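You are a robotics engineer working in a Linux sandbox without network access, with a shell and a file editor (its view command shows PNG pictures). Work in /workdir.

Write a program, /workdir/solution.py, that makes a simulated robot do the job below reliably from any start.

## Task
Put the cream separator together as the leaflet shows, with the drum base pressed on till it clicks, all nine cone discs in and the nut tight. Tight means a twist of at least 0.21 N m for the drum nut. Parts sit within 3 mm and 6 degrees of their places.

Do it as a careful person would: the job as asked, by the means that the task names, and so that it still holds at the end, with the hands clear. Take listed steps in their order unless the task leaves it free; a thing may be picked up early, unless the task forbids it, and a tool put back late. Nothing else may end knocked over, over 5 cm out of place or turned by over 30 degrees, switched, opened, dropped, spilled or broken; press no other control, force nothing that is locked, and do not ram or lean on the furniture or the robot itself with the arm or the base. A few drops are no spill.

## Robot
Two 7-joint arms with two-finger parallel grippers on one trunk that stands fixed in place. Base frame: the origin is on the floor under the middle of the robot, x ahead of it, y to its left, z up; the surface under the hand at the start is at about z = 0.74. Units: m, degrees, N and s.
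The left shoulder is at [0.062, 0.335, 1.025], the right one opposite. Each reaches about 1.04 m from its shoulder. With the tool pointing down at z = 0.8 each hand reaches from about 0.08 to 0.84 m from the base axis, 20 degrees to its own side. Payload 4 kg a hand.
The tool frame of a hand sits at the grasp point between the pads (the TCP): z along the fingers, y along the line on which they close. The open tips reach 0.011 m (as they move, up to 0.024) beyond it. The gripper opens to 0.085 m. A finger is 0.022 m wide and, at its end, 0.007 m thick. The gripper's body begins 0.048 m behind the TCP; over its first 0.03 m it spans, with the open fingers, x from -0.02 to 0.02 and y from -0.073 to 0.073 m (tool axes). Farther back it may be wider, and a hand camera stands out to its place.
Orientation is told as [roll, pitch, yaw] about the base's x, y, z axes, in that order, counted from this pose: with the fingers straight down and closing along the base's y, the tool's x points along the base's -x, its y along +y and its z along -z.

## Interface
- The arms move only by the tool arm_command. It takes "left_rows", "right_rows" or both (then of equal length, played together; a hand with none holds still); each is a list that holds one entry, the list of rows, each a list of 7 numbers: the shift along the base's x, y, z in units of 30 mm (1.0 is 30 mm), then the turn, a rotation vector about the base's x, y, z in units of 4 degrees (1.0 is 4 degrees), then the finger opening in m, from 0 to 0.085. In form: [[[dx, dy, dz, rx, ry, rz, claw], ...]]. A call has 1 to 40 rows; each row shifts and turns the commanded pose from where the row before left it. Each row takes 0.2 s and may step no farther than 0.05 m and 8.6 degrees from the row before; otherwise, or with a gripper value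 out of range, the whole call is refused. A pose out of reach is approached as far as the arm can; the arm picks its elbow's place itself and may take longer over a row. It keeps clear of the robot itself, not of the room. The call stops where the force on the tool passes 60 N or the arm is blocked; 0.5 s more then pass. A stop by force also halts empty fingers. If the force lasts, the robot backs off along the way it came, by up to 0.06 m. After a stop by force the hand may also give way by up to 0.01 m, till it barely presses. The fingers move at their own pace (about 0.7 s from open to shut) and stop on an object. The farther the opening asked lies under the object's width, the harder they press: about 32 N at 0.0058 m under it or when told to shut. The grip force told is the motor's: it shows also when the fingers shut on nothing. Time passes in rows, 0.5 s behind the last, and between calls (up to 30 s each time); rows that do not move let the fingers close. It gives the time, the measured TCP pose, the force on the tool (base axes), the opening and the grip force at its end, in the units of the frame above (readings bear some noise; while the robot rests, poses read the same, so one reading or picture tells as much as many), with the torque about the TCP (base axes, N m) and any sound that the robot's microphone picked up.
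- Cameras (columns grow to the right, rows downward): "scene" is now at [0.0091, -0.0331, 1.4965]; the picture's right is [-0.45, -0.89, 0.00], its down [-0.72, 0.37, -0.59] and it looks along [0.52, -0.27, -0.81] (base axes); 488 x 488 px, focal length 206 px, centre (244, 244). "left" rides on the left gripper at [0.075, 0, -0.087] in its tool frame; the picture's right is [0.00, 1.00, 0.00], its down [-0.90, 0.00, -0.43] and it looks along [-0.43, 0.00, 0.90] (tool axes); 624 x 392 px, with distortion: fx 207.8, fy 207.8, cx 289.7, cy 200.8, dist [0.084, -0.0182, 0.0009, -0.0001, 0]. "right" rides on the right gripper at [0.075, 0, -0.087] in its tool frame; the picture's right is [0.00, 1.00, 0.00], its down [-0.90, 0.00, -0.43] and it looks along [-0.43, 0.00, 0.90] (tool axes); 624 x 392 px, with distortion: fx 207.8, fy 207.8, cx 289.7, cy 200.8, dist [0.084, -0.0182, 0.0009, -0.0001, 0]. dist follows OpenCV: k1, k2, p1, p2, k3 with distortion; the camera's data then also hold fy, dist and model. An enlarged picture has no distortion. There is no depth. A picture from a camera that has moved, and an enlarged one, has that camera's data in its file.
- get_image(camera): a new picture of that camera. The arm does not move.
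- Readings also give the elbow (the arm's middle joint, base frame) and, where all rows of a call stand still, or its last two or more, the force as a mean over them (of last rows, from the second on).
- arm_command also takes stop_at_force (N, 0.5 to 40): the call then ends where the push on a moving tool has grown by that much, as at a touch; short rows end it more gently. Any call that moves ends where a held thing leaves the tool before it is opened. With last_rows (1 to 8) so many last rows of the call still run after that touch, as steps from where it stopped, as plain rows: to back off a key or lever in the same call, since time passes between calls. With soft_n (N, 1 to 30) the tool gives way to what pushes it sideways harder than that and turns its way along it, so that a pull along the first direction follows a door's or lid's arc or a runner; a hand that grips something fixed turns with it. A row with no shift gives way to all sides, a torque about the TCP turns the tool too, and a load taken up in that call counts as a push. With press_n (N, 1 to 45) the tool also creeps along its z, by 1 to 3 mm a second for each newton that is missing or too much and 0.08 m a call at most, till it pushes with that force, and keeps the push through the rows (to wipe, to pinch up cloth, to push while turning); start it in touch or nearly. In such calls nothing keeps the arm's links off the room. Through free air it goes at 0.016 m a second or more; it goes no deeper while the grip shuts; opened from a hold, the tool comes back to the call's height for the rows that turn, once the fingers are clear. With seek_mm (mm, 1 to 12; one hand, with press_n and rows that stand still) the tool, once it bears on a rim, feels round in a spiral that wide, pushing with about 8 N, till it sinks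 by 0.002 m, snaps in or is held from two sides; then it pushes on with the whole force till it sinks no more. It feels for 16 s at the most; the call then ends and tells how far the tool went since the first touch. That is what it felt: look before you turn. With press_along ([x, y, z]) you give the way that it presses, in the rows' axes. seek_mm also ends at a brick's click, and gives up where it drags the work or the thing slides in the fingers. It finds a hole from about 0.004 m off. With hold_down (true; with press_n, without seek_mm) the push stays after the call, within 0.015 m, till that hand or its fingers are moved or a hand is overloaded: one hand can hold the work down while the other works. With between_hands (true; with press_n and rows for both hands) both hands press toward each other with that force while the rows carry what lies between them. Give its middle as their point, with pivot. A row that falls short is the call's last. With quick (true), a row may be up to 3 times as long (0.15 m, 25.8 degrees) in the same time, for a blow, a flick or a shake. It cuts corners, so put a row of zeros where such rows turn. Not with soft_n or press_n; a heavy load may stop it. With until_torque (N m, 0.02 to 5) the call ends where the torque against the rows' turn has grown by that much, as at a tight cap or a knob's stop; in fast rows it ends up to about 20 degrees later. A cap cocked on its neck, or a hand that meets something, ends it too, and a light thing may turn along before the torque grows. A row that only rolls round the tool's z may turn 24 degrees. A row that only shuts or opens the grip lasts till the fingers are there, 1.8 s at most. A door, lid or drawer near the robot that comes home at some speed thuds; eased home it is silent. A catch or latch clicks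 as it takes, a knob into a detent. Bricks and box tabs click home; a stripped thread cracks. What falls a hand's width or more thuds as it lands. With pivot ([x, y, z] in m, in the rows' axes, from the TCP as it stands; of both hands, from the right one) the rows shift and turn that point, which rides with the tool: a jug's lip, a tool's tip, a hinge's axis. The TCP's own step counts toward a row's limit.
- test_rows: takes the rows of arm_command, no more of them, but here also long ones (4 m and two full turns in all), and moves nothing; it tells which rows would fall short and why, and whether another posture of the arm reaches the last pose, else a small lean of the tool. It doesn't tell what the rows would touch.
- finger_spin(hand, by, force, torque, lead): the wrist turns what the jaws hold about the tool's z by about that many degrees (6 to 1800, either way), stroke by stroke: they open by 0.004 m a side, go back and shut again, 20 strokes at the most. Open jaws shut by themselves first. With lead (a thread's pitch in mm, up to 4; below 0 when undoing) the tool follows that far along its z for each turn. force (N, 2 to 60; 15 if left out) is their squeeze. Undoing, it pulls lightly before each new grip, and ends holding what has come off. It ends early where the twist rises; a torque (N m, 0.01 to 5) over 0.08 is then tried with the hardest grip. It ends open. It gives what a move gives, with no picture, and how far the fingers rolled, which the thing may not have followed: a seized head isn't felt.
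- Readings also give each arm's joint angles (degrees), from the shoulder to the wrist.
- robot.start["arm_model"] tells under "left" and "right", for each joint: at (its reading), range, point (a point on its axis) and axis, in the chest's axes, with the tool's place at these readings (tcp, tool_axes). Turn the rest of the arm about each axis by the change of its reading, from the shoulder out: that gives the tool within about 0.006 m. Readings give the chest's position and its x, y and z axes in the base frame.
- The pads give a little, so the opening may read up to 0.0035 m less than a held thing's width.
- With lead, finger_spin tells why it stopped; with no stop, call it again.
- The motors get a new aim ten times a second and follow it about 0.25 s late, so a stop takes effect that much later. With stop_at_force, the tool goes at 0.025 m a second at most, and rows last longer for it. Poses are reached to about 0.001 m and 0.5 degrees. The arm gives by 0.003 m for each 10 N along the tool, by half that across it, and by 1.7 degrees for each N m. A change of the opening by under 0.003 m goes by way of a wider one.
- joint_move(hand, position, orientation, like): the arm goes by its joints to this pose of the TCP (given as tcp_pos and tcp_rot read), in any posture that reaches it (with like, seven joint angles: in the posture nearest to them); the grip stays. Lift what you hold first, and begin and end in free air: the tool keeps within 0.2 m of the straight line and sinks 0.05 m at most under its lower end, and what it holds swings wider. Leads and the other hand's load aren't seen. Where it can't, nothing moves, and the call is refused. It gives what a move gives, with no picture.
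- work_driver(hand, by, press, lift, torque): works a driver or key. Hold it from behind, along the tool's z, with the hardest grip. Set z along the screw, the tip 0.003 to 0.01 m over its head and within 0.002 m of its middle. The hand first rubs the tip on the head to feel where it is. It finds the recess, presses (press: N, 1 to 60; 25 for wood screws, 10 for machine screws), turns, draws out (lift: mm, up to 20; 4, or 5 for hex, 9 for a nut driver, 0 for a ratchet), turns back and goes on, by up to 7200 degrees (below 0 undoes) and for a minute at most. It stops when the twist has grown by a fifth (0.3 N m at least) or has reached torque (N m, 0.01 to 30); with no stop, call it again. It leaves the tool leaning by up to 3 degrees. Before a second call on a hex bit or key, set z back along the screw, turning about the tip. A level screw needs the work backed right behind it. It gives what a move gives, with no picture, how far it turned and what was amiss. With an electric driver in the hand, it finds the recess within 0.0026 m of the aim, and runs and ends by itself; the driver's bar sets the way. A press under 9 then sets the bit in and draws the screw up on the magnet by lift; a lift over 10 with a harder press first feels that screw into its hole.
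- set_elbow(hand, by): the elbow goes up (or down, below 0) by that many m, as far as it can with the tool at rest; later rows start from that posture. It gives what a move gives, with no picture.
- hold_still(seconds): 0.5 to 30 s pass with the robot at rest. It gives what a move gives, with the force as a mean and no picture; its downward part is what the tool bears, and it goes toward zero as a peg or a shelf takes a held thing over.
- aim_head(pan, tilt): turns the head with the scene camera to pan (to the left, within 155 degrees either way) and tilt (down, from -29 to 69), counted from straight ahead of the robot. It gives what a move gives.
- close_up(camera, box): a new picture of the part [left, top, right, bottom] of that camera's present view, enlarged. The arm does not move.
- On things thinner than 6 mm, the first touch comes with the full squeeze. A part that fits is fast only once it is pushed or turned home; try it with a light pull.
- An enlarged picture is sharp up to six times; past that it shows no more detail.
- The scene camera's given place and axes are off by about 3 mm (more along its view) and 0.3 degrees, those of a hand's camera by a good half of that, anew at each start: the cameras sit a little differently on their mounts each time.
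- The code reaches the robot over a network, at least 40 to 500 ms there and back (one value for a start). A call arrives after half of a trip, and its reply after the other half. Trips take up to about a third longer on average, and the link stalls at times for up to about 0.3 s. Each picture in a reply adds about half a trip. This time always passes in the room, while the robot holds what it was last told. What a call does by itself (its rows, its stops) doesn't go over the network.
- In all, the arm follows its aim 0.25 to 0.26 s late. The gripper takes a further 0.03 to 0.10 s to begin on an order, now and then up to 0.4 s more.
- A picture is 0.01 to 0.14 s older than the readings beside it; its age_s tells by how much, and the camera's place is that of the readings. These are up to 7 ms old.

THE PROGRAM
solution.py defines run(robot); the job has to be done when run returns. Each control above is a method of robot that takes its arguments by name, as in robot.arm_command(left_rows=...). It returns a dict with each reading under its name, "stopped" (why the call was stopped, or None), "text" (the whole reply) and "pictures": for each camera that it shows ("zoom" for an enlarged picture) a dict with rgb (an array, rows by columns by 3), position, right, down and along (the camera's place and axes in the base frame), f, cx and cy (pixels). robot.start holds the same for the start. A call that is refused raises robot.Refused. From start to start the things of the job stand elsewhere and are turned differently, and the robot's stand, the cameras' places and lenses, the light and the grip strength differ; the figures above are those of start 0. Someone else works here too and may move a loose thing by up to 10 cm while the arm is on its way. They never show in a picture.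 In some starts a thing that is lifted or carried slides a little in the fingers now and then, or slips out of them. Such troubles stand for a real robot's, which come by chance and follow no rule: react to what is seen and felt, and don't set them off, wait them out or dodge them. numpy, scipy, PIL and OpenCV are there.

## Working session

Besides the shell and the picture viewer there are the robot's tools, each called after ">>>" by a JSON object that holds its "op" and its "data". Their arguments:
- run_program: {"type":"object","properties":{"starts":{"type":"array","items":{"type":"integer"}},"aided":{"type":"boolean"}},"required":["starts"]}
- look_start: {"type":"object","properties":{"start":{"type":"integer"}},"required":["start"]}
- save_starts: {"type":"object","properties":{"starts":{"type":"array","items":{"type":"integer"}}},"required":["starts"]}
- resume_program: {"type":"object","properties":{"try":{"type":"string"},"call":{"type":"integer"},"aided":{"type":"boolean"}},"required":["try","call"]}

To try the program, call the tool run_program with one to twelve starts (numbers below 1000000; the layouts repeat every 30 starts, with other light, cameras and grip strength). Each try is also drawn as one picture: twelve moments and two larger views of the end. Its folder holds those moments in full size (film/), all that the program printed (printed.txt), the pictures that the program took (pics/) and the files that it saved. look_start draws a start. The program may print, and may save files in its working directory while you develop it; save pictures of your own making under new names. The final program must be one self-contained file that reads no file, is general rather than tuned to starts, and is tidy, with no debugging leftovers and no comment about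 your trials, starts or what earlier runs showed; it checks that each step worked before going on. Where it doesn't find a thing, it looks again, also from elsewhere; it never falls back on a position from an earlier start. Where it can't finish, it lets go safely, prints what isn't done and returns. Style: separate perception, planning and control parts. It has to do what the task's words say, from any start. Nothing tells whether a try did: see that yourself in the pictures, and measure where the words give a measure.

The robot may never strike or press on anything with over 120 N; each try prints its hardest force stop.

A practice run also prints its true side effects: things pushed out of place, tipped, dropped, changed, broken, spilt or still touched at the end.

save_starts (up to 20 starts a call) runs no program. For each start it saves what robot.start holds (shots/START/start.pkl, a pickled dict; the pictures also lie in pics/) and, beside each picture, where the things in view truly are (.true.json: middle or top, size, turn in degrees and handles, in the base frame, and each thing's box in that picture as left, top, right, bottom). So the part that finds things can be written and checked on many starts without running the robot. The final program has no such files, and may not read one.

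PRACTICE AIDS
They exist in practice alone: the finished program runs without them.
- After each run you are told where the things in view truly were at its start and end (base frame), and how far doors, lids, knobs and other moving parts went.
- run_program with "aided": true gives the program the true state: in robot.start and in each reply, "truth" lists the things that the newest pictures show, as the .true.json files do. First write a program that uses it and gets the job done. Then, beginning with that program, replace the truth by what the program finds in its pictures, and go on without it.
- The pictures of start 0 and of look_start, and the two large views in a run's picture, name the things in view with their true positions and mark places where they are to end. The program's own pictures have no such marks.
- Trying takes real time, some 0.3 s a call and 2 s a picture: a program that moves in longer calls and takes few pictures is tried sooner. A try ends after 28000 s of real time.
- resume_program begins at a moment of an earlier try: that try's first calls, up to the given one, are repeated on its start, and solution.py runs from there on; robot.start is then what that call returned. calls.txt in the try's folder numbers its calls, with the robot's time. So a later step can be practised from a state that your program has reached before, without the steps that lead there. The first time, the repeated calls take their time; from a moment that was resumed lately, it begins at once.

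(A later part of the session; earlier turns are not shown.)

```bash
cd /workdir/dev; cat src/60_job.py
```

```text
# ======================================================================================================
# The job
# ======================================================================================================

SURVEY = (('left', 500, 230), ('right', 530, -40), ('right', 530, -330), ('right', 530, -650))
SURVEY_HEIGHT = 1160.0
WIDE_BOX = (100, 0, 480, 236)
NUT_PITCH, NUT_TORQUE = 1.5, 0.33
SEATED = (2.2, 1.8, 3.0, 4.0)  # the most misfit of a part that sits right


def padded(thing, margin):
    """Points that enclose the thing with a margin."""
    points = thing.skin()
    return points + margin * unit(points - thing.middle)


def misfit(shape, pose, goal):
    """How far a part's pose is off the nearest of the goal's: across, over it, in tilt and in heading."""
    wanted = goal.poses[np.argmin(angle_between(goal.poses.R[..., 0], pose.R[:, 0]))]
    shift = pose @ shape.ball[0] - wanted @ shape.ball[0]
    turn = angle_between(wanted.R[:, 0], pose.R[:, 0]) if shape in HEADINGS else 0.0
    return np.array([np.hypot(*shift[:2]), abs(shift[2]), angle_between(wanted.axis, pose.axis), turn])


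class Worker:
    """Gets about with one arm at a time, while the other waits aside, and keeps track of the bench."""

    def __init__(self, robot):
        self.link = Link(robot)
        self.arms = {side: Arm(self.link, side) for side in ('right', 'left')}
        self.arm = self.arms['left']
        self.bench = Bench()
        self.random = np.random.default_rng(0)
        self.lost_at = None  # where the next part went missing

    def persist(self, step, *arguments, tries=7):
        """Runs the step till it works, getting clear after each setback."""
        for tries_left in range(tries)[::-1]:
            try:
                return step(*arguments)
            except Setback as setback:
                print(f'Setback: {setback}.')
                self.note(setback)
                if not tries_left:
                    raise
                try:
                    self.get_clear()
                except Setback as further:
                    self.note(further)

    def note(self, setback):
        if setback.lost_at is not None:
            self.lost_at = setback.lost_at

    # ---- getting about

    def get_clear(self):
        arm = self.arm
        if not arm.load and arm.width < WIDE_OPEN - 4:
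            arm.set_fingers(arm.width + 4)
        self.rise()

    def rise(self):
        """Lifts the hand, and its load, straight up out of whatever stands round it."""
        arm = self.arm
        near = [thing for thing in self.bench.loose + self.bench.stack
                if np.linalg.norm((thing.middle - arm.pose.p)[:2]) < thing.radius + 60]
        height = max(top_of(near + [self.bench.table]), TABLE_HEIGHT + 45) + 20 - (arm.pose @ arm.points)[:, 2].min()
        if height > 0:
            arm.glide(arm.aim.shifted(height * UP), stride=15.0)

    def travel(self, goal):
        self.arm.travel(goal, self.bench.obstacles())

    def park(self):
        self.travel(yawed(130 * self.arm.sign, (290, 660 * self.arm.sign, 1150)))

    def use(self, arm):
        if arm is not self.arm:
            self.park()
            self.arm = arm

    # ---- looking

    def go_to_see(self, point, sight, earlier=()):
        """Brings a hand to where the sight from its camera ends at the point."""
        for arm in sorted(self.arms.values(), key=lambda arm: arm is not self.arm)[:1 if self.arm.load else 2]:
            points = hand_points(arm.width if arm.load else WIDE_OPEN, arm.load)
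            hand = plan_view(arm.reach, arm.mount.p, point, sight, points, self.bench, arm.pose, earlier)
            if hand:
                self.use(arm)
                if not arm.load:
                    arm.opening = WIDE_OPEN
                self.travel(hand)
                return hand
        raise Setback('there is no place to look from')

    def views_round(self, points, distance, sights=(TO_LEFT, AHEAD, TO_RIGHT)):
        """Views of the points, each from another side."""
        hands = []
        for sight in sights:
            hands.append(self.go_to_see(points.mean(0), sight * distance, hands))
            yield self.arm.look(points)

    def survey(self):
        """Wide views of the whole table, from a little elsewhere each time."""
        shift = self.random.uniform(-50, 50, 3) * bool(self.bench.mats)
        views = []
        for side, x, y in SURVEY:
            self.use(self.arms[side])
            self.arm.opening = WIDE_OPEN
            self.travel(yawed(90 * self.arm.sign + shift[2], (x + shift[0], y + shift[1], SURVEY_HEIGHT)))
            views.append(self.arm.view(WIDE_BOX))
        return views

    def take_stock(self, views, sightings=()):
        """Brings what is known of the loose parts up to date with these wide views."""
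        bench = self.bench
        wanted = [*bench.to_mount] + [HOUSING, SOCKET] * (not bench.stack)
        sightings = [*sightings] + [(0.585, thing) for thing in bench.loose]
        for view, shape in product(views, dict.fromkeys(wanted)):
            sightings += search(view, shape, TABLE_HEIGHT + RAISED.get(shape, 4.0), 12 if shape is DISC else 5)
        bench.loose = []
        for thing in pick_out(sightings, wanted, bench.stack[:1]):
            if thing.shape in ORDER:
                bench.add_loose(thing)
            else:
                (bench.stack if thing.shape is HOUSING else bench.fixtures).append(thing)

    def look_for(self, shape, views, centre, radius):
        """Takes stock, view by view, till the part is found, however it lies round the centre."""
        bench = self.bench
        for view in views:
            self.take_stock([view])
            if shape is not PLUG:
                spots = bench.spots(centre, radius, 3.0)
                for thing in bench.loose + bench.stack[:1]:
                    if rating(view, thing.shape, fit([view], thing, Slack(2, 3, 2), tries=10)) > 0.75:
                        spots = spots[np.linalg.norm((spots - thing.middle)[:, :2], axis=1) > 0.6 * thing.radius]
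                self.take_stock([], search_tumbled(view, shape, spots, bench.stack))
            if not bench.missing(shape):
                return

    def locate_leaflet(self):
        wide = self.link.wide_picture('scene')
        self.link.call('aim_head', pan=-13, tilt=40)
        middle, half = np.array([wide['cx'], wide['cy']]), 0.55 * wide['f']
        picture = self.link.close_up('scene', [*(middle - half), *(middle + half)])
        leaflet = find_leaflet(View(picture, Camera(wide)))
        if leaflet is None:
            raise Setback('the leaflet is not to be seen')
        self.bench.fixtures = [leaflet]

    def calibrate(self, thing, level):
        """Looks from three sides at a thing on a known level, which gives its place and the camera's."""
        arm, views = self.arm, list(self.views_round(padded(thing, 14), 160 + thing.radius))
        guess = Thing(thing.shape, Pose((*thing.pose.p[:2], level)))
        thing.pose = fit(views, guess, Slack(5, 0.01, 0.01), tries=120).pose
        thing.pose = with_heading(views, thing).pose
        if arm is not self.arm or not calibrate(views, thing, arm.camera):
            raise Setback(f'the views of the {thing.shape.name} do not agree')

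    def get_ready(self):
        bench = self.bench
        bench.stack = []
        views = self.survey()
        self.locate_leaflet()
        for view in views:
            view.hiders += bench.fixtures
        bench.mats = find_mats(views)
        self.take_stock(views)
        discs = [part for part in bench.loose if part.shape is DISC and part.pose.p[2] > TABLE_HEIGHT + 16]
        if not (bench.stack and discs):
            raise Setback('the separator base or the discs are not to be seen')
        self.calibrate(bench.stack[0], TABLE_HEIGHT)
        self.use(self.arms['left'])
        self.calibrate(min(discs, key=lambda disc: np.linalg.norm(disc.pose.p - self.arm.reach.shoulder)),
                       TABLE_HEIGHT + RAISED[DISC])

    def follow_stack(self, views, member, slack=Slack(1.0, 0.3, 0.1, 0.3)):
        """Moves the stack to where the views show this member of it. Returns whether they do."""
        found = fit(views, member, slack, [thing for thing in self.bench.stack if thing is not member])
        if found.good:
            self.bench.move_stack(member, found.pose)
        return found.good

    def relocate_stack(self):
        """Finds the separator again after it has been moved."""
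        bench, housing = self.bench, self.bench.stack[0]
        for view in self.views_round(housing.middle + round_points(190, 0, 12), 430, (AHEAD, TO_LEFT, TO_RIGHT)):
            member = max(bench.stack, key=lambda thing: thing.shape.circles[0][0] + 1e-3 * thing.pose.p[2])
            before, level = member.pose, member.pose.p[2]
            for guess in round_guesses(view, member.shape, Sheet.under(view, level), level, 3):
                bench.move_stack(member, Pose(guess.p, before.R))
                if self.follow_stack([view], member, Slack(4, 0.5, 0.1, 0.1)):
                    views = list(self.views_round(padded(housing, 14), 270))
                    bench.move_stack(housing, with_heading(views, housing).pose)
                    self.follow_stack(views, housing, Slack(1.5, 0.3, 0.1, 3))
                    return
            bench.move_stack(member, before)
        raise Setback('the separator is not to be seen')


class Fitter(Worker):
    """Takes parts and sets them down."""

    def __init__(self, robot):
        super().__init__(robot)
        self.origin = None  # the pose in which the load was found
        self.misses = 0  # how often the load has failed to go in

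    # ---- finding a part

    def known(self, shape):
        parts = [part for part in self.bench.loose if part.shape is shape]
        return min(parts, key=lambda part: np.linalg.norm(part.pose.p - self.bench.stack[0].pose.p), default=None)

    def find(self, shape):
        if self.lost_at is not None:
            place, self.lost_at = np.r_[self.lost_at[:2], TABLE_HEIGHT], None
            views = self.views_round(place + round_points(180, 0, 12), 380, (AHEAD, TO_LEFT, TO_RIGHT))
            self.look_for(shape, views, place, 160.0)
        if not self.known(shape):
            self.look_for(shape, self.survey(), np.array([500.0, -200.0]), np.array([350.0, 750.0]))
        if not self.known(shape):
            raise Setback(f'the {shape.name} is not to be seen')
        return self.known(shape)

    def measure(self, part):
        """Measures a loose part from where the hand is."""
        view = self.arm.look(padded(part, 16))
        found = fit([view], part, Slack(4, 4, 3), self.bench.standing(part, *self.bench.fixtures), tries=100)
        self.bench.loose.remove(part)
        if not found.good or own_colour(view, Thing(part.shape, found.pose)) < 0.4:
            raise Setback(f'the {part.shape.name} is not where it was', part.middle)
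        part.pose = found.pose
        self.bench.add_loose(part)

    # ---- taking it

    def choose_grip(self, part, goal):
        best = None
        for arm in sorted(self.arms.values(), key=lambda arm: arm is not self.arm):
            extra = 0.0 if arm is self.arm else 1.0
            plan = plan_grip(arm.reach, part, goal, self.bench, arm.pose, best[0] - extra if best else np.inf)
            if plan:
                best = plan[0] + extra, arm, plan[1]
        return best and best[1:]

    def line_up(self, part, goal):
        """Brings a hand over the part and measures it. Returns a grip that will do for the goal, or None."""
        for looks in range(3):
            choice = self.choose_grip(part, goal)
            if choice is None:
                return None
            arm, grip = choice
            over = (part.pose @ grip.hand).shifted(HOVER * UP)
            if looks and arm is self.arm and np.abs(arm.pose.step_to(over)).max() < 22:
                break
            self.use(arm)
            arm.opening = max(grip.opening, 70.0)
            self.travel(over)
            self.measure(part)
        return grip

    def take(self, part, grip):
        arm, hand = self.arm, part.pose @ grip.hand
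        arm.opening = grip.opening
        arm.glide(hand.shifted((HOVER - 15) * UP))
        if arm.feel(hand.shifted(4 * grip.grounded * UP), 5.0, stride=5.0) and arm.pose.p[2] > hand.p[2] + 5:
            raise Setback(f'the hand met something over the {part.shape.name}')
        if grip.grounded:
            arm.settle(hand.shifted(4 * UP), within=0.5)
            arm.feel(hand.shifted(-5 * UP), 2.5, stride=1.5)
        arm.set_fingers(grip.width - 8)
        if abs(arm.width - grip.width) > 3:
            arm.set_fingers(grip.opening)
            raise Setback(f'the fingers missed the {part.shape.name}')
        arm.load, arm.load_width = Thing(part.shape, arm.pose.inverse @ part.pose), arm.width
        self.origin, self.misses = part.pose, 0
        self.bench.loose.remove(part)

    def fetch(self, part, goal):
        """Takes the part; if no grip gets it to the goal from where it lies, it is laid elsewhere first."""
        grip = self.line_up(part, goal)
        if grip is None:
            self.go_to_see(part.middle, (150 + part.radius) * AHEAD)
            self.measure(part)
            grip = self.line_up(part, goal)
        if grip is None:
            part = self.lay_elsewhere(part, goal)
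            grip = self.line_up(part, goal)
        if grip is None:
            raise Setback(f'no grip gets the {part.shape.name} to its seat')
        self.take(part, grip)

    def lay_elsewhere(self, part, goal):
        """Lays the part where a grip gets it on to the goal. Returns it as it lies there."""
        bench = self.bench.without(part)
        for near, most_cost in product((part.middle, bench.stack[0].middle), (3.0, 6.0)):
            for pose in free_places(part, bench, near):
                rest, moved = resting_place(part.shape, pose, bench), Thing(part.shape, pose)
                onward = (plan_grip(arm.reach, moved, goal, bench, arm.pose, most_cost) for arm in self.arms.values())
                grip = any(onward) and self.line_up(part, rest)
                if grip:
                    self.take(part, grip)
                    return self.put_down(rest)
        raise Setback(f'there is no way to take the {part.shape.name}')

    # ---- setting it down

    def hand_for(self, pose, height=0.0):
        return pose.shifted(height * UP) @ self.arm.load.pose.inverse

    def choose_pose(self, goal):
        arm = self.arm
        plan = plan_setting(arm.reach, goal, arm.load, arm.width + 8, self.bench, arm.pose)
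        if plan is None:
            raise Setback(f'the {arm.load.shape.name} cannot be brought there')
        return goal.poses[plan[1]]

    def measure_load(self, also=()):
        """Measures the load in the fingers. Returns the view, which holds these things too, or None."""
        arm = self.arm
        held = Thing(arm.load.shape, arm.load_pose)
        view = arm.look(np.concatenate([padded(thing, 8) for thing in (held, *also)]))
        grasp = arm.pose.raised(4 - tip_reach(arm.width)).p
        found = None
        for slack in (Slack(1, 1.5, 2, 2), Slack(4, 5, 9, 6)):
            other = fit([view], held, slack, self.bench.stack, grasp, 120)
            found = other if found is None or other.match > found.match + 0.05 else found
            if found.match > 0.85:
                break
        if not found.good:
            return None
        arm.load.pose = arm.pose.inverse @ found.pose
        view.hiders.append(Thing(held.shape, found.pose))
        return view

    def release_height(self, pose):
        height = lowest_release(self.hand_for(pose), self.loosened(), self.bench)
        if height is None:
            raise Setback(f'the hand has no room to let go of the {self.arm.load.shape.name}')
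        return height

    def loosened(self):
        """The opening at which the load is let go."""
        return self.arm.width + (4 if self.arm.load.shape is RING else 9)

    def lower(self, pose, goal, height):
        """Lowers the load to this height over the pose, giving way where it rubs. Returns whether it got there."""
        arm = self.arm
        if not arm.feel(self.hand_for(pose, max(goal.entry + 4, height)), 4.0, stride=5.0):
            arm.settle(self.hand_for(pose, max(goal.entry + 4, height)), within=0.7)
        for force in (4.0, 6.0, 8.0):
            over = arm.load_pose.p[2] - pose.p[2] - height
            touched = arm.feel(arm.aim.shifted(-(over + 3 * (height == 0)) * UP), force, stride=2.5)
            if not touched or arm.load_pose.p[2] - pose.p[2] < height + 1.5:
                return True
        return False

    def release(self):
        """Opens the fingers and draws them out. Returns the part where it was let go."""
        arm = self.arm
        part = Thing(arm.load.shape, arm.load_pose)
        arm.let_go(self.loosened())
        self.bench.loose.append(part)
        self.rise()
        return part

    def put_down(self, goal):
        self.travel(self.hand_for(self.choose_pose(goal), goal.staging))
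        self.measure_load()
        pose = self.choose_pose(goal)
        self.arm.glide(self.hand_for(pose, goal.staging), stride=8.0)
        self.lower(pose, goal, self.release_height(pose))
        return self.release()

    def put_back(self):
        """Puts the load where it was taken from or, if that was on the stack, on a free place."""
        bench, load = self.bench, Thing(self.arm.load.shape, self.origin)
        on_stack = clearance(load.skin(), bench.stack) < 5
        for pose in [self.origin] * (not on_stack) + free_places(load, bench, self.arm.pose.p):
            goal = resting_place(load.shape, pose, bench)
            if plan_setting(self.arm.reach, goal, self.arm.load, self.loosened(), bench, self.arm.pose):
                return self.put_down(goal)
        raise Setback(f'there is no place for the {load.shape.name}')


class Job(Fitter):
    """Builds up the separator."""

    def __init__(self, robot):
        super().__init__(robot)
        self.fastened = False  # whether the part in work has clicked or got tight

    # ---- bringing a part into its seat

    def stage(self, goal):
        """Carries the load over its seat and measures both. Returns the pose that the load is to take."""
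        arm, guide = self.arm, goal.base
        self.travel(self.hand_for(self.choose_pose(goal), goal.staging))
        view = self.measure_load([guide])
        if view and not self.follow_stack([view], guide):
            self.go_to_see(guide.middle, (190 + guide.radius) * BESIDE)
            view = arm.look(padded(guide, 14))
            view.hiders.append(Thing(arm.load.shape, arm.load_pose))
            if not self.follow_stack([view], guide):
                self.put_back()
                self.relocate_stack()
                raise Setback('the separator was not where it had been')
            self.travel(self.hand_for(self.choose_pose(goal), goal.staging))
            view = self.measure_load()
        if view is None:
            raise Setback(f'the {arm.load.shape.name} does not sit in the fingers as it should')
        pose = self.choose_pose(goal)
        arm.glide(self.hand_for(pose, goal.staging), stride=8.0)
        return pose

    def insert(self, goal):
        """Takes the load into its seat or, where the hand has no room for that, as near as it can, and lets go."""
        arm, shape = self.arm, self.arm.load.shape
        pose = self.stage(goal)
        height = 11.0 if shape is NUT else self.release_height(pose)
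        self.link.sounds.clear()
        if not self.lower(pose, goal, height) and not (shape is DRUM and arm.load_pose.p[2] < pose.p[2] + 8):
            raise Setback(f'the {shape.name} does not go in')
        if shape is NUT:
            arm.feel(arm.aim.shifted(-4 * UP), 4.0, stride=2.0)
            return self.screw_down(goal)
        if shape is DRUM:
            self.press_home()
        elif self.measure_load():
            if height > 8:
                arm.settle(self.hand_for(pose, height))
            if (misfit(shape, arm.load_pose.shifted(-height * UP), goal) > (2.5, 3.0, 4.0, 4.0)).any():
                raise Setback(f'the {shape.name} has shifted in the fingers')
        return self.release()

    def press_home(self):
        for force in (0.0, 12.0, 18.0):
            if force:
                self.arm.press(force)
            if any('snap' in sound or 'click' in sound for sound in self.link.sounds):
                self.fastened = True
                return
        raise Setback('the drum base does not click')

    def screw_down(self, goal):
        """Turns the nut down till the twist rises. Returns it as it then stands."""
        arm = self.arm
        nut, grip_height = Thing(NUT, arm.load_pose), arm.load.pose.p[2]
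        self.bench.loose.append(nut)
        for _ in range(5):
            self.fastened = arm.spin(1200, NUT_TORQUE, NUT_PITCH)
            nut.pose = fit([arm.look(padded(nut, 14))], nut, Slack(0.7, 4, 1.5), self.bench.stack, tries=100).pose
            if self.fastened:
                break
            arm.glide(arm.aim.shifted((nut.pose.p[2] - grip_height - arm.pose.p[2]) * UP), stride=4.0)
        self.rise()
        return nut

    # ---- checking it

    def locate_on_stack(self, shape, goal):
        """The part as it lies in or near its seat, looked at from more sides where it does not seem right."""
        arm, seat = self.arm, Thing(shape, goal.poses[0])
        arm.set_fingers(WIDE_OPEN)
        near = np.linalg.norm(arm.pose.p - seat.middle) < 170
        views, best = [], None
        for view in chain([arm.look(padded(seat, 12))] if near else [],
                          self.views_round(padded(seat, 22), 170 + seat.radius, (AHEAD, TO_LEFT, TO_RIGHT))):
            views.append(view)
            best = fit(views, seat, Slack(1.2, 2.5, 2.5), self.bench.stack, tries=120)
            if best.good and (misfit(shape, best.pose, goal) < SEATED).all():
                return Thing(shape, best.pose)
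        for height in (0, 10, 25, goal.entry):
            guess = Thing(shape, seat.pose.shifted(height * UP))
            other = fit(views, guess, Slack(4, 7, 9, 8), self.bench.stack, tries=200)
            best = other if other.match > best.match else best
        sunk = (best.pose @ shape.ball[0] - seat.middle)[2] < -2
        return Thing(shape, best.pose) if best.good and not sunk else None

    def confirm(self, shape, goal):
        """Adds the part to the stack if it sits right. Where it lies amiss on the stack, it counts as loose."""
        bench = self.bench
        part = self.locate_on_stack(shape, goal)
        bench.loose = [thing for thing in bench.loose if not bench.over_stack(thing.middle)]
        if part and (misfit(shape, part.pose, goal) < SEATED).all() and (self.fastened or shape not in (DRUM, NUT)):
            bench.stack.append(Thing(shape, part.pose.upright()))
            self.fastened = False
            return True
        if part:
            bench.loose.append(part)
        self.lost_at = None if part else goal.base.middle
        return False

    def mount(self, shape):
        goal = seat_for(shape, self.bench)
        if self.lost_at is not None and self.bench.over_stack(self.lost_at) and self.confirm(shape, goal):
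            self.lost_at = None
            return
        if self.arm.load and self.misses > 1:
            self.put_back()
        if not self.arm.load:
            self.fetch(self.find(shape), goal)
        self.misses += 1
        self.insert(goal)
        if not self.confirm(shape, goal):
            raise Setback(f'the {shape.name} does not sit right')

    def give_up(self):
        """Lets go of any load where that does no harm, and takes the hand away."""
        with suppress(Setback):
            self.get_clear()
        if self.arm.load:
            with suppress(Setback):
                self.persist(self.put_back, tries=2)
        with suppress(Setback):
            self.park()


def run(robot):
    job = Job(robot)
    try:
        job.persist(job.get_ready)
        for shape in ORDER:
            job.persist(job.mount, shape)
        job.persist(job.park)
    except Setback:
        job.give_up()
    left = [shape.name for shape in job.bench.to_mount]
    print(f'Not done: {", ".join(left)}.' if left else 'The separator is put together.')
```

```bash
cd /workdir/dev; cat src/30_perception.py src/32_search.py
```

```text
# ======================================================================================================
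# Perception
# ======================================================================================================

# Lowest and highest hue, and least saturation. Glare turns brass pale and greenish, or white.
COLOURS = {'red': (-20, 14, 0.25), 'orange': (8, 50, 0.25), 'brass': (25, 95, 0.1), 'yellow': (32, 70, 0.2),
           'green': (100, 165, 0.22), 'teal': (172, 203, 0.22), 'blue': (203, 245, 0.2)}


class Camera:
    """What is learnt about a camera: the colour that it gives to grey and the error of its mount."""

    def __init__(self, wide_picture):
        pixels = cv2.blur(np.asarray(wide_picture['rgb'], np.float32), (3, 3))[::3, ::3].reshape(-1, 3)
        pixels = pixels[(pixels.min(1) > 50) & (pixels.max(1) < 245)]
        tints = np.log(pixels / pixels[:, 1:2])
        grey = np.median(tints, 0)
        for width in (0.1, 0.06, 0.04, 0.03, 0.03):
            off = np.linalg.norm(tints - grey, axis=1)
            grey = tints[off <= max(width, off.min())].mean(0)
        self.grey = np.exp(grey - grey.mean()).astype(np.float32)
        self.mount_error = np.zeros(6)


def told_pose(picture):
    axes = np.stack([picture['right'], picture['down'], picture['along']], 1)
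    return Pose(1000 * np.asarray(picture['position']), Rotation.from_matrix(axes).as_matrix())


def sample(picture, pixels):
    return cv2.remap(picture, (pixels - 0.5).astype(np.float32), None, cv2.INTER_LINEAR,
                     borderMode=cv2.BORDER_REPLICATE)


class View:
    """An enlarged picture, the pose of its camera (x right, y down, z ahead) and what hides things in it."""

    def __init__(self, picture, camera):
        self.told = told_pose(picture)
        self.correct(camera.mount_error)
        self.focal, self.centre = picture['f'], np.array([picture['cx'], picture['cy']])
        rgb = np.asarray(picture['rgb'], np.float32) / camera.grey
        self.rgb = cv2.GaussianBlur(np.minimum(rgb, 255 / camera.grey.max()), (0, 0), 0.7)
        self.size = np.array(self.rgb.shape[1::-1])
        self.grain = 0.4 + np.median(np.linalg.norm(np.diff(self.rgb, axis=1), axis=-1))
        self.hiders = []

    def correct(self, mount_error):
        self.camera = self.told @ Pose().stepped(mount_error)

    def project(self, points):
        local = self.camera.inverse @ points
        return self.centre + self.focal * local[..., :2] / np.maximum(local[..., 2:], 1.0)

    def onto_level(self, pixels, height):
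        """Where the rays through the pixels meet the level at this height."""
        rays = np.insert((pixels - self.centre) / self.focal, 2, 1.0, axis=-1) @ self.camera.R.T
        return self.camera.p + rays * (height - self.camera.p[2]) / np.minimum(rays[..., 2:], -0.2)

    def shows(self, pixels, border=3):
        return ((pixels > border) & (pixels < self.size - border)).all(-1)

    def sample(self, pixels):
        return sample(self.rgb, pixels)

    def sees(self, points, things):
        """Which of the points lie in the picture with none of the things in front of them."""
        return self.unhidden(points, [*things, *self.hiders], self.shows(self.project(points)))

    def unhidden(self, points, things, among=True):
        seen = np.broadcast_to(among, len(points)).copy()
        rays = unit(self.camera.p - points)
        for thing in things:
            ahead = ((thing.middle - points) * rays).sum(1)
            miss = np.linalg.norm(points + rays * ahead[:, None] - thing.middle, axis=1)
            crossing = np.flatnonzero(seen & (miss < thing.radius) & (ahead > -thing.radius))
            strides = np.arange(0, 2 * thing.radius, max(1.2, thing.radius / 70))
            depths = np.maximum(ahead[crossing, None] - thing.radius, 1.2) + strides
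            inside = thing.distance(points[crossing, None] + rays[crossing, None] * depths[..., None]) < -0.3
            seen[crossing] = ~inside.any(1)
        return seen


def has_colour(rgb, colour):
    hue, saturation, value = np.moveaxis(cv2.cvtColor(rgb / np.float32(255), cv2.COLOR_RGB2HSV), -1, 0)
    if colour == 'plain':
        return saturation < 0.25
    if colour == 'dark':
        return (saturation < 0.28) & (value < 0.42)
    low, high, least = COLOURS[colour]
    glare = (colour == 'brass') & (value > 0.8) & (saturation <= least)
    return ((hue - low) % 360 < high - low) & (saturation > least) & (value > 0.08) | glare


def colour_share(view, points, colour):
    """For each row of points, the share of those in the picture that have the colour."""
    pixels = view.project(points)
    shown = view.shows(pixels)
    return (has_colour(view.sample(pixels), colour) & shown).sum(-1) / np.maximum(shown.sum(-1), 3)


def own_colour(view, thing):
    points = thing.pose @ thing.shape.face_points
    points = points[view.sees(points, [])]
    return colour_share(view, points[None], thing.shape.colour)[0] if len(points) else 0.0


@dataclass
class Slack:
    """How far off a guessed pose may be."""
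    across: float
    height: float
    tilt: float
    heading: float = 4.0

    @property
    def spread(self):
        return np.array([self.across, self.across, self.height, self.tilt, self.tilt, self.heading])


@dataclass
class Fit:
    pose: Pose
    match: float = 0.0  # share of the visible contour that lies on edges of the picture
    seen: float = 0.0  # share of the contour that is visible
    pivot: np.ndarray = None
    weight: np.ndarray = None  # information matrix of a step about the pivot

    @property
    def good(self):
        return self.match > 0.5 and self.seen > 0.15


def edges_across(view, pixels, tangents, reach, count=10):
    """Offsets and strengths (0 to 1) of the picture's edges that run along the tangents, within reach."""
    normals = tangents[:, ::-1] * (1, -1)
    offsets = np.arange(-reach - 2, reach + 2.1, 0.5)
    scan = pixels[:, None] + normals[:, None] * offsets[:, None]
    before, middle, after = (view.sample(scan + tangents[:, None] * shift) for shift in (-1.5, 0, 1.5))
    slope = np.linalg.norm(np.gradient(before + middle + after, 0.5, axis=1), axis=-1) / 3
    skew = np.linalg.norm(after - before, axis=-1) / 3
    left, here, right = slope[:, :-2], slope[:, 1:-1], slope[:, 2:]
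    clear = np.maximum(slope - 1.5 * skew - 0.5 * view.grain, 0)
    dominant = slope / (ndimage.maximum_filter1d(slope, 13, axis=1) + 1e-6)
    strength = (clear / (clear + view.grain) * dominant)[:, 1:-1] * ((here >= left) & (here > right))
    place = offsets[1:-1] + 0.25 * (left - right) / np.minimum(left - 2 * here + right, -1e-6)
    best = np.argsort(-strength, axis=1)[:, :count]
    return np.take_along_axis(place, best, 1), np.take_along_axis(strength, best, 1)


def match_edges(jacobian, offsets, strengths, spread, prior, starts, blurs):
    """Anneals each start toward the step that lays the contour on edges; returns the likeliest step."""
    evidence = 40.0 / len(jacobian)
    products = (jacobian[:, :, None] * jacobian[:, None]).reshape(len(jacobian), -1)
    steps = starts
    for blur in blurs:
        shifts = steps @ jacobian.T
        pull = strengths * np.exp(-0.5 * np.minimum(((offsets - shifts[..., None]) / blur) ** 2, 60))
        total = pull.sum(-1) + 0.15
        weight = (evidence / blur ** 2 * (1 - 0.15 / total) @ products).reshape(-1, 6, 6)
        goal = evidence / blur ** 2 * ((pull * offsets).sum(-1) / total) @ jacobian + prior / spread ** 2
        steps = np.linalg.solve(weight + np.diag(spread ** -2.0), goal[..., None])[..., 0]
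    best = np.argmax(evidence * np.log(total).sum(1) - 0.5 * (((steps - prior) / spread) ** 2).sum(1))
    return steps[best], weight[best], np.mean(total[best] > 0.3)


def fit(views, guess, slack, others=(), pivot=None, tries=60):
    """The pose near the guessed thing's at which its contour lies best on the edges of the pictures."""
    random = np.random.default_rng(0)
    pose, spread = guess.pose, slack.spread
    pivot = guess.middle if pivot is None else pivot
    moved = np.zeros(6)
    for share, count in ((1.0, tries), (0.25, tries // 4 + 1), (0.0, 1)):
        scans, seen = [], 0.0
        for view in views:
            points, directions = guess.shape.contour(pose.inverse @ view.camera.p)
            points, directions = pose @ points, directions @ pose.R.T
            visible = view.sees(points, [Thing(guess.shape, pose), *others])
            seen = max(seen, visible.mean())
            if visible.sum() < 12:
                continue
            points, pixels = points[visible], view.project(points[visible])
            tangents = unit(view.project(points + 0.01 * directions[visible]) - pixels)
            motions = [*np.broadcast_to(np.eye(3)[:, None], (3, *points.shape)),
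                       *np.radians(np.cross(np.eye(3)[:, None], points - pivot - moved[:3]))]
            jacobian = np.stack([((view.project(points + 0.01 * motion) - pixels) / 0.01
                                  * tangents[:, ::-1] * (1, -1)).sum(1) for motion in motions], 1)
            sway = share * np.sqrt(((jacobian * spread) ** 2).sum(1).mean())
            scans.append((jacobian, *edges_across(view, pixels, tangents, min(2.5 * sway + 3, 90)), sway))
        if not scans:
            return Fit(guess.pose)
        jacobian, offsets, strengths = (np.concatenate([scan[i] for scan in scans]) for i in range(3))
        starts = random.normal(size=(count, 6)) * spread * share
        starts[0] = 0
        blurs = np.geomspace(max(0.35 * scans[0][3], 1.0), 0.7, 14 if share else 6)
        step, weight, match = match_edges(jacobian, offsets, strengths, spread, -moved, starts, blurs)
        pose = pose.stepped(step, pivot + moved[:3])
        moved += step
    return Fit(pose, match, seen, pivot + moved[:3], weight)


def edge_directions(rgb, grain):
    """For each pixel, the cosine and sine of twice the bearing across its edge, weighted by the edge's clearness."""
    across, along = (cv2.Sobel(rgb, -1, *order, scale=1 / 8) for order in ((1, 0), (0, 1)))
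    xx, yy, xy = (np.einsum('ijk,ijk->ij', a, b) for a, b in ((across, across), (along, along), (across, along)))
    return np.stack([xx - yy, 2 * xy]) / (xx + yy + (1.5 * grain) ** 2)


class Sheet:
    """A level rectangle of cells, onto which pictures are laid as if seen from straight above."""

    def __init__(self, corners, cell):
        (left, near), (right, far) = np.min(corners, 0)[:2], np.max(corners, 0)[:2]
        self.cell = cell
        self.places = np.stack(np.meshgrid(np.arange(left, right, cell), np.arange(near, far, cell)), -1)

    @classmethod
    def under(cls, view, height):
        """The sheet that the view covers."""
        corners = view.onto_level(np.array(list(product(*zip((0, 0), view.size)))), height)
        return cls(corners, max(1.0, np.sqrt(np.ptp(corners[:, :2], axis=0).prod() / view.size.prod())))

    def picture(self, view, height):
        """What the view shows of the level at this height, and where it shows it."""
        pixels = view.project(np.insert(self.places, 2, height, axis=-1))
        return view.sample(pixels), view.shows(pixels)

    def roundness(self, view, radius, height):
        """For each place, how much of a level circle round it runs along edges of the picture."""
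        rgb, shown = self.picture(view, height)
        span = int(radius / self.cell) + 3
        y, x = np.mgrid[-span:span + 1, -span:span + 1]
        band = np.exp(-0.5 * (np.hypot(x, y) - radius / self.cell) ** 2)
        return sum(cv2.filter2D(field * shown, -1, band * wave(2 * np.arctan2(y, x)) / band.sum(),
                                borderType=cv2.BORDER_CONSTANT)
                   for field, wave in zip(edge_directions(rgb, view.grain), (np.cos, np.sin)))


def with_heading(views, thing):
    """The thing turned about its axis so that its label or snout lies where that colour shows."""
    if thing.shape is HOUSING:
        marks, colour = list(product((64, 67.5), (-19, -10, 0, 10, 19), (42.8,))), 'blue'
        marks += list(product((68.3,), (-19, -10, 0, 10, 19), (36,)))
    elif thing.shape in (MILK_SPOUT, CREAM_SPOUT):
        marks, colour = list(product((70, 80, 90, 98), (-6, 0, 6), (13,))), thing.shape.colour
    else:
        return thing
    poses = [thing.pose.spun(yaw) for yaw in range(0, 360, 3)]
    shares = sum(colour_share(view, np.array([pose @ marks for pose in poses]), colour) for view in views)
    return Thing(thing.shape, poses[np.argmax(ndimage.gaussian_filter1d(shares, 1.5, mode='wrap'))])


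def round_guesses(view, shape, sheet, level, count):
    """Upright poses on this level at which the picture shows the shape's main circles and its colour."""
    score = np.mean([sheet.roundness(view, radius, level + height) for radius, height in shape.circles[:3]], 0)
    peaks = (score == ndimage.maximum_filter(score, 9)) & (score > 0.17)
    if not peaks.any():
        return []
    places = np.insert(sheet.places[peaks][np.argsort(-score[peaks])], 2, level, axis=1)
    coloured = colour_share(view, places[:, None] + shape.face_points, shape.colour) > 0.45
    return [Pose(place) for place in places[coloured][:count]]


def plug_guesses(view, sheet, level):
    """Poses of the plug, lying either way round or standing, for each green patch of its size."""
    rgb, shown = sheet.picture(view, level + 4)
    patches, count = ndimage.label(ndimage.binary_opening(has_colour(rgb, 'green') & shown))
    areas = np.bincount(patches.ravel()) * sheet.cell ** 2
    guesses = []
    for index in np.flatnonzero((areas > 200) & (areas < 3000)):
        places = sheet.places[patches == index]
        direction = np.linalg.svd(places - places.mean(0), full_matrices=False)[2][0]
        extent = (places - places.mean(0)) @ direction
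        middle = np.r_[places.mean(0) + direction * (extent.min() + extent.max()) / 2, level + 4]
        for way in (0, 180):
            lying = turned(pitch=92, yaw=bearing(direction) + way)
            guesses.append(Pose(middle - 40 * lying[:, 2], lying))
        standing = view.onto_level(view.project(middle), level + 65) - 65 * UP
        guesses += [Pose(standing, turned(yaw=yaw)) for yaw in (0, 45, 90, 135)]
    return guesses


def rating(view, shape, found):
    """How well a fit bears out that it is this shape, from 0 to 1."""
    return found.match * min(1.0, found.seen / 0.6) * min(1.0, own_colour(view, Thing(shape, found.pose)) / 0.8)


def bear_out(view, shape, guesses, slack, others=()):
    """Those of the guesses that a fit bears out, as sightings (rating, thing)."""
    sightings = []
    for guess in guesses:
        rough = fit([view], Thing(shape, guess), slack, others, tries=60)
        if rough.match > 0.3:
            fine = fit([view], with_heading([view], Thing(shape, rough.pose)), Slack(1.5, 4, 3), others, tries=20)
            sightings.append((rating(view, shape, fine), Thing(shape, fine.pose)))
    return [entry for entry in sightings if entry[0] > 0.55]


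def search(view, shape, level, count=3):
    """Sightings of everything at about this level that looks like the shape as it is laid out."""
    sheet = Sheet.under(view, level)
    guesses = plug_guesses(view, sheet, level) if shape is PLUG else round_guesses(view, shape, sheet, level, count)
    return bear_out(view, shape, guesses, Slack(4, 6, 5, 10))


ATTITUDES = [turned(pitch=tilt, yaw=yaw) for tilt in range(0, 181, 15)
             for yaw in np.linspace(0, 360, int(24 * np.sin(np.radians(tilt))) + 1, endpoint=False)]


def search_tumbled(view, shape, places, others=()):
    """Sightings of the shape in any attitude, with its lowest point at the height of one of the places."""
    places = places[view.shows(view.project(places))]
    if not len(places):
        return []
    centre = places.mean(0)
    blur = 1.3 * view.focal / np.linalg.norm(centre - view.camera.p)
    fields = cv2.GaussianBlur(np.dstack(edge_directions(view.rgb, view.grain)), (0, 0), blur)
    poses, scores = [], []
    for turn in ATTITUDES:
        pose = Pose(-(turn @ shape.ball[0]) * (1, 1, 0) - (shape.skin() @ turn[2]).min() * UP, turn)
        there = pose.shifted(centre)
        points, directions = shape.contour(there.inverse @ view.camera.p)
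        visible = np.flatnonzero(view.unhidden(there @ points, [Thing(shape, there)]))
        chosen = visible[::len(visible) // 50 + 1]
        along = view.project(there @ (points + directions)[chosen]) - view.project(there @ points[chosen])
        doubled = 2 * np.arctan2(along[:, 0], -along[:, 1])
        wanted = np.c_[np.cos(doubled), np.sin(doubled)]
        if len(chosen) > 12 and np.linalg.norm(wanted.mean(0)) < 0.6:  # seen edge on, it would match any straight line
            samples = np.concatenate([sample(fields, view.project(batch[:, None] + pose @ points[chosen]))
                                      for batch in np.array_split(places, len(places) // 4000 + 1)])
            poses.append(pose)
            scores.append((samples * wanted).sum(-1).mean(-1) * len(visible) ** 0.25)
    scores, guesses = np.array(scores), []
    for _ in range(4):
        near = np.linalg.norm(places - places[scores.max(0).argmax()], axis=1) < 20
        guesses += [poses[index].shifted(places[near][scores[index, near].argmax()])
                    for index in np.argsort(-scores[:, near].max(1))[:5]]
        scores[:, near] = -1
    return [entry for entry in bear_out(view, shape, guesses, Slack(3, 8, 8, 8), others) if entry[0] > 0.68]


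def overlapping(one, other):
    """Whether two sightings claim the same piece of the table."""
    if PLUG in (one.shape, other.shape):
        return np.linalg.norm((one.middle - other.middle)[:2]) < 10
    widths = [max(r for r, _ in thing.shape.outline) for thing in (one, other)]
    return np.linalg.norm((one.pose.p - other.pose.p)[:2]) < 0.7 * sum(widths)


def pick_out(sightings, wanted, known=()):
    """Sightings of the wanted shapes that overlap neither each other nor known things.

    Where two claim one place, the one that explains more edges wins.
    """
    def evidence(sighting):
        return (sighting[0] - 0.58) * sum(radius for radius, _ in sighting[1].shape.circles) ** 0.75

    wanted, chosen = list(wanted), []
    for _, thing in sorted(sightings, key=evidence, reverse=True):
        if thing.shape in wanted and not any(overlapping(thing, other) for other in [*chosen, *known]):
            chosen.append(thing)
            wanted.remove(thing.shape)
    return chosen


def find_mats(views):
    sheet = Sheet([(150, -1000), (1000, 550)], 2.0)
    teal = False
    for view in views:
        rgb, shown = sheet.picture(view, TABLE_HEIGHT + MAT_THICKNESS)
        teal = teal | (has_colour(rgb, 'teal') & shown)
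    patches, count = ndimage.label(ndimage.binary_opening(teal, np.ones((13, 13))))
    mats = []
    for index in range(1, count + 1):
        places = sheet.places[patches == index]
        if len(places) * sheet.cell ** 2 > 20000:
            middle, (length, width), yaw = cv2.minAreaRect(places.astype(np.float32))
            block = ((-length / 2 - 1, -width / 2 - 1, 0), (length / 2 + 1, width / 2 + 1, MAT_THICKNESS))
            mats.append(Thing(Shape('mat', blocks=(block,)), yawed(yaw, (*middle, TABLE_HEIGHT))))
    return mats


def find_leaflet(view):
    """The leaflet, as the leaning board that is brighter than what lies round it, or None."""
    def border(inset):
        corners = [(0, 210 - inset, inset), (0, 210 - inset, 300 - inset), (0, inset - 210, 300 - inset),
                   (0, inset - 210, inset)]
        return np.concatenate([np.linspace(corners[i - 1], corners[i], 9)[1:-1] for i in range(4)])

    places = np.insert(Sheet([(500, -600), (1050, 300)], 7.0).places.reshape(-1, 2), 2, TABLE_HEIGHT, axis=1)
    best, pose = 0.0, None
    for yaw in range(-30, 31, 3):
        leaning = Pose(R=turned(pitch=LEAFLET_LEAN, yaw=yaw))
        inside, outside = (view.sample(view.project(places[:, None] + leaning @ border(inset))).mean(-1)
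                           for inset in (7, -7))
        contrast = np.tanh(np.log((inside + 1) / (outside + 1)) / 0.1).mean(1)
        if contrast.max() > best:
            best, pose = contrast.max(), leaning.shifted(places[contrast.argmax()])
    return Thing(LEAFLET, pose) if best > 0.5 else None


def calibrate(views, thing, camera):
    """Corrects the camera's mount and the thing's place till all views agree about the thing.

    The thing stands upright at a known height. Returns whether they came to agree.
    """
    doubt = np.array([2, 2, 4, 0.2, 0.2, 0.2, 100, 100, 0.1, 0.05, 0.05, 100])
    error = camera.mount_error
    for slack in (Slack(4, 5, 1.5), Slack(1, 1, 0.7), Slack(0.5, 0.5, 0.4)):
        fits = [fit([view], thing, slack, tries=100) for view in views]
        if not all(found.good for found in fits):
            return False
        normal = np.diag(doubt ** -2.0)
        goal = normal @ np.r_[-error, np.zeros(6)]
        for view, found in zip(views, fits):
            axes, lever = view.camera.R, found.pivot - view.camera.p
            effect = np.hstack([np.zeros((6, 6)), np.eye(6)])
            effect[:3, :3], effect[3:, 3:6] = -axes, -axes
            effect[:3, 3:6] = -np.radians(np.cross(axes.T, lever).T)
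            normal += effect.T @ found.weight @ effect
            goal += effect.T @ found.weight @ np.r_[found.pivot - thing.middle, thing.pose.step_to(found.pose)[3:]]
        change, step = np.linalg.solve(normal, goal).reshape(2, 6)
        error = error + change
        thing.pose = thing.pose.shifted(step[:3] * (1, 1, 0)).spun(step[5])
        for view in views:
            view.correct(error)
    if max(np.linalg.norm(found.pivot - thing.middle) for found in fits) > 1.5:
        return False
    camera.mount_error = error
    return True
```

```bash
cd /workdir/dev; cat build.py hooks.py x2.py lg.sh dbg.py ed.py; nproc; ls ../runs/015_start1 | head -30
```

```text
import glob,sys,zlib,base64
src=''.join(open(f).read() for f in sorted(glob.glob('/workdir/dev/src/[0-9]*.py'))).rstrip()+'\n'
open('/workdir/dev/sep.py','w').write(src)
if len(sys.argv)>1:
    out=src
    if sys.argv[1]!='final':
        out+='\n\n'+open('/workdir/dev/hooks.py').read()+'_UPTO = None\n'
        for f in sys.argv[2:]:
            if f.endswith('.pkl'): out+='_STATE = %r\n'%base64.b64encode(zlib.compress(open(f,'rb').read()))
            elif f.isdigit(): out+='_UPTO = %s\n'%f
            else: out+='\n\n'+open('/workdir/dev/'+f).read()
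    open('/workdir/solution.py','w').write(out)
# ---- development hooks (not part of the final program)
import pickle as _pk, base64 as _b64, io as _io, zlib as _z, sys as _sys, traceback as _tb, time as _time, copy as _copy
np.set_printoptions(precision=1, suppress=True, linewidth=200)
_SH = {k: v for k, v in list(globals().items()) if isinstance(v, Shape)}
_LOG = open('log.txt', 'w'); _N = [0]; _FITS = []; _JOB = [None]
def _p(*a):
    _LOG.write(' '.join(map(str, a)) + '\n'); _LOG.flush()
def _ps(p): return f'({p.p[0]:.1f},{p.p[1]:.1f},{p.p[2]:.1f} t{p.tilt:.1f} h{p.heading:.1f})'
def _enc(o):
    if isinstance(o, Shape):
        for k, v in _SH.items():
            if v is o: return ('#S', k)
        return ('#B', o.name, [[list(map(float, c)) for c in b] for b in o.blocks])
    if isinstance(o, Pose): return ('#P', o.p.tolist(), o.R.tolist())
    if isinstance(o, np.ndarray): return ('#A', o.tolist(), str(o.dtype))
    if isinstance(o, np.generic): return o.item()
    if isinstance(o, (Thing, Camera, Bench, Slack, Reach)): return ('#O', type(o).__name__, _enc(o.__dict__))
    if isinstance(o, dict): return {k: _enc(v) for k, v in o.items()}
    if isinstance(o, (list, tuple)): return [_enc(v) for v in o]
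    return o
def _dec(o):
    if isinstance(o, tuple):
        if o[0] == '#S': return _SH[o[1]]
        if o[0] == '#B': return Shape(o[1], blocks=tuple((tuple(a), tuple(b)) for a, b in o[2]))
        if o[0] == '#P': return Pose(o[1], o[2])
        if o[0] == '#A': return np.array(o[1], o[2])
        x = object.__new__(globals()[o[1]]); x.__dict__.update(_dec(o[2])); return x
    if isinstance(o, dict): return {k: _dec(v) for k, v in o.items()}
    if isinstance(o, list): return [_dec(v) for v in o]
    return o
def _where():
    return '>'.join(f.name for f in _tb.extract_stack()[:-2] if not f.name.startswith(('_', '<')) and f.name not in ('run', 'play', 'call', 'go', 'main', 'view', 'close_up'))[-60:]
_call = Link.call
_CMD = {}
def _logged(self, control, **k):
    _N[0] += 1
    before = self.readings
    r = _call(self, control, **k)
    if control == 'close_up':
        z = r['pictures']['zoom']; z['n'] = _N[0]; z['hand'] = k['camera']
    o = {a: b for a, b in k.items() if not a.endswith('rows') and a != 'hand'}
    side = 'left' if 'left_rows' in k or k.get('hand') == 'left' else 'right'
    if 'left_tcp_pos' in r and control != 'close_up':
        pos = np.array(r[side + '_tcp_pos']) * 1000
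        if control == 'arm_command':
            _CMD[side] = _CMD.get(side, np.array(before[side + '_tcp_pos']) * 1000) + 30 * np.array(k[side + '_rows'][0])[:, :3].sum(0)
        off = pos - _CMD.get(side, pos)
        if r['stopped'] or 'press_n' in k or control != 'arm_command': _CMD[side] = pos
        tail = ' '.join(l for l in r['text'].split('\n') if not l.startswith(('left_', 'right_', 'time', 'chest', 'head pan', 'left joints allow', 'right joints allow')))
        tail = tail.replace("the commanded pose now lies on the row's line, as far along as the tool got", '').replace('the force on the tool changed by as much as was asked', 'TOUCH')
        _p(_N[0], f"{r['time']:.0f}s", _where()[-28:], '' if control == 'arm_command' else control, side[0], pos, np.round(r[side + '_tcp_rot']).astype(int), 'F', np.array(r[side + '_force']), f"w{r[side + '_gripper_width'] * 1000:.1f}", 'q', np.round(r[side + '_joint angles'][2:]).astype(int), o or '', tail[:400])
    return r
Link.call = _logged
_vinit = View.__init__
def _view(self, picture, camera):
    _vinit(self, picture, camera); self.n = picture.get('n'); self.raw = picture
    if self.n: _pk.dump((dict(picture), _enc(camera)), open(f'view{self.n:04d}.pkl', 'wb'))
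View.__init__ = _view
_fit = fit
def fit(views, guess, slack, others=(), pivot=None, tries=60):
    f = _fit(views, guess, slack, others, pivot, tries)
    w = _where()
    if 'search' not in w:
        s = guess.pose.step_to(f.pose)
        _p('   fit', w.split('>')[-2] if w.endswith('>fit') else w.split('>')[-1], [v.n for v in views], guess.shape.name, _ps(f.pose), 'step', s, f'm{f.match:.2f} s{f.seen:.2f}')
        _FITS.append(dict(views=[v.n for v in views], where=w, guess=_enc(guess), slack=_enc(slack), others=_enc(list(others)), pivot=_enc(pivot), tries=tries, pose=_enc(f.pose), match=f.match, hiders=[_enc(v.hiders) for v in views], cams=[_enc(v.camera) for v in views]))
    return f
def _checkpoint(job, tag):
    st = dict(bench=job.bench, arm=job.arm.side, extra={k: v for k, v in job.__dict__.items() if k not in ('link', 'arms', 'arm', 'bench', 'random')}, sounds=job.link.sounds,
              arms={s: {k: (v if k != 'lens' else {a: b for a, b in v.items() if a != 'rgb'}) for k, v in a.__dict__.items() if k != 'link'} for s, a in job.arms.items()})
    _pk.dump((_N[0], tag, _enc(st)), open(f'state{_N[0]:04d}.pkl', 'wb')); _pk.dump(_FITS, open('fits.pkl', 'wb'))
    _p('== checkpoint', _N[0], tag)
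def _restore(robot, blob):
    n, tag, st = _pk.loads(_z.decompress(_b64.b64decode(blob))); st = _dec(st); _N[0] = n
    job = object.__new__(Job); job.link = Link(robot); job.arms = {}; job.bench = st['bench']; job.fastened = False; job.__dict__.update(st['extra']); job.random = np.random.default_rng(0); job.link.sounds = st.get('sounds', [])
    if 'left_tcp_pos' not in robot.start: job.link.call('hold_still', seconds=0.5)
    for s, d in st['arms'].items():
        a = object.__new__(Arm); a.__dict__.update(d); a.link = job.link; a.lens['rgb'] = np.zeros((392, 624, 3), np.uint8); job.arms[s] = a
    job.arm = job.arms[st['arm']]
    return job
_mount = Job.mount
def _mount_logged(self, shape):
    _JOB[0] = self; _checkpoint(self, shape.name)
    _mount(self, shape)
    t = self.bench.stack[-1]; b = self.bench.stack[0]; rel = b.pose.inverse @ t.pose
    _p('## placed', t.shape.name, _ps(rel), self.arm.side)
Job.mount = _mount_logged
_print = print
def print(*a):
    _p('!!', *a); _print(*a)
_STATE = None
def run(robot):
    try:
        if _STATE: job = _restore(robot, _STATE)
        else:
            job = Job(robot)
            job.persist(job.get_ready)
        for a in job.arms.values(): _p(a.side, np.round(a.camera.mount_error, 2).tolist())
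        for shape in ORDER[len(job.bench.stack) - 1:_UPTO]:
            job.persist(job.mount, shape)
        _checkpoint(job, 'end')
        job.park()
    except Exception as e:
        _p(_tb.format_exc()); _print('FAILED', repr(e)); _pk.dump(_FITS, open('fits.pkl', 'wb'))
#!/bin/bash
# lg.sh run from to : log between checkpoints, short
sed -n "/checkpoint.*$2/,/checkpoint.*$3/p" /workdir/runs/$1/log.txt | sed -E 's/ off \[[^]]*\]//; s/mount>//; s/ +/ /g; s/\[ /[/g' | cut -c1-${4:-200}
from tools import *
exec(open('/workdir/dev/hooks.py').read().split('def _where')[0].replace("_LOG = open('log.txt', 'w'); ",""))
def lv(run,n,cam=None):
    pic,c=pickle.load(open(f'/workdir/runs/{run}/view{n:04d}.pkl','rb')); return View(pic,cam or _dec(c))
def lc(run,n): return _dec(pickle.load(open(f'/workdir/runs/{run}/view{n:04d}.pkl','rb'))[1])
def lf(run): return pickle.load(open(f'/workdir/runs/{run}/fits.pkl','rb'))
def show(run,sel,out,crop=420,cols=4):
    ims=[]
    for f in lf(run):
        if f['views'][0] in sel and len(f['views'])==1:
            v=lv(run,f['views'][0]); v.camera=_dec(f['cams'][0]); v.hiders=_dec(f['hiders'][0]); g=_dec(f['guess']); g.pose=_dec(f['pose'])
            im=overlay(v,[g],crop=crop,others=_dec(f['others'])); cv2.putText(im,f"{f['views'][0]} {g.shape.name}",(4,16),0,.5,(0,255,255),1); ims.append(im)
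    while len(ims)%cols: ims.append(ims[0]*0)
    cv2.imwrite(out,np.vstack([np.hstack(ims[i:i+cols]) for i in range(0,len(ims),cols)]))
dec=_dec
def ls(run,k=-1):
    f=sorted(glob.glob(f'/workdir/runs/{run}/state*.pkl'))[k] if isinstance(k,int) else f'/workdir/runs/{run}/state{k}.pkl'
    n,tag,st=pickle.load(open(f,'rb')); return dec(st)
def sub(p,*pairs):
    p='/workdir/dev/'+p; s=open(p).read()
    for a,b in pairs:
        assert s.count(a)>=1,a
        s=s.replace(a,b)
    open(p,'w').write(s)
def cut(p,start,end,new):
    p='/workdir/dev/'+p; s=open(p).read(); a=s.index(start); b=s.index(end,a) if end else len(s)
    open(p,'w').write(s[:a]+new+s[b:])
2
calls.txt
film
film.png
fits.pkl
log.txt
pics
printed.txt
solution.py
state0025.pkl
state0040.pkl
state0057.pkl
state0072.pkl
state0087.pkl
state0102.pkl
state0117.pkl
state0132.pkl
state0147.pkl
state0162.pkl
state0177.pkl
state0192.pkl
state0207.pkl
state0223.pkl
state0246.pkl
state0261.pkl
state0276.pkl
state0295.pkl
state0310.pkl
state0329.pkl
state0338.pkl
view0002.pkl
```

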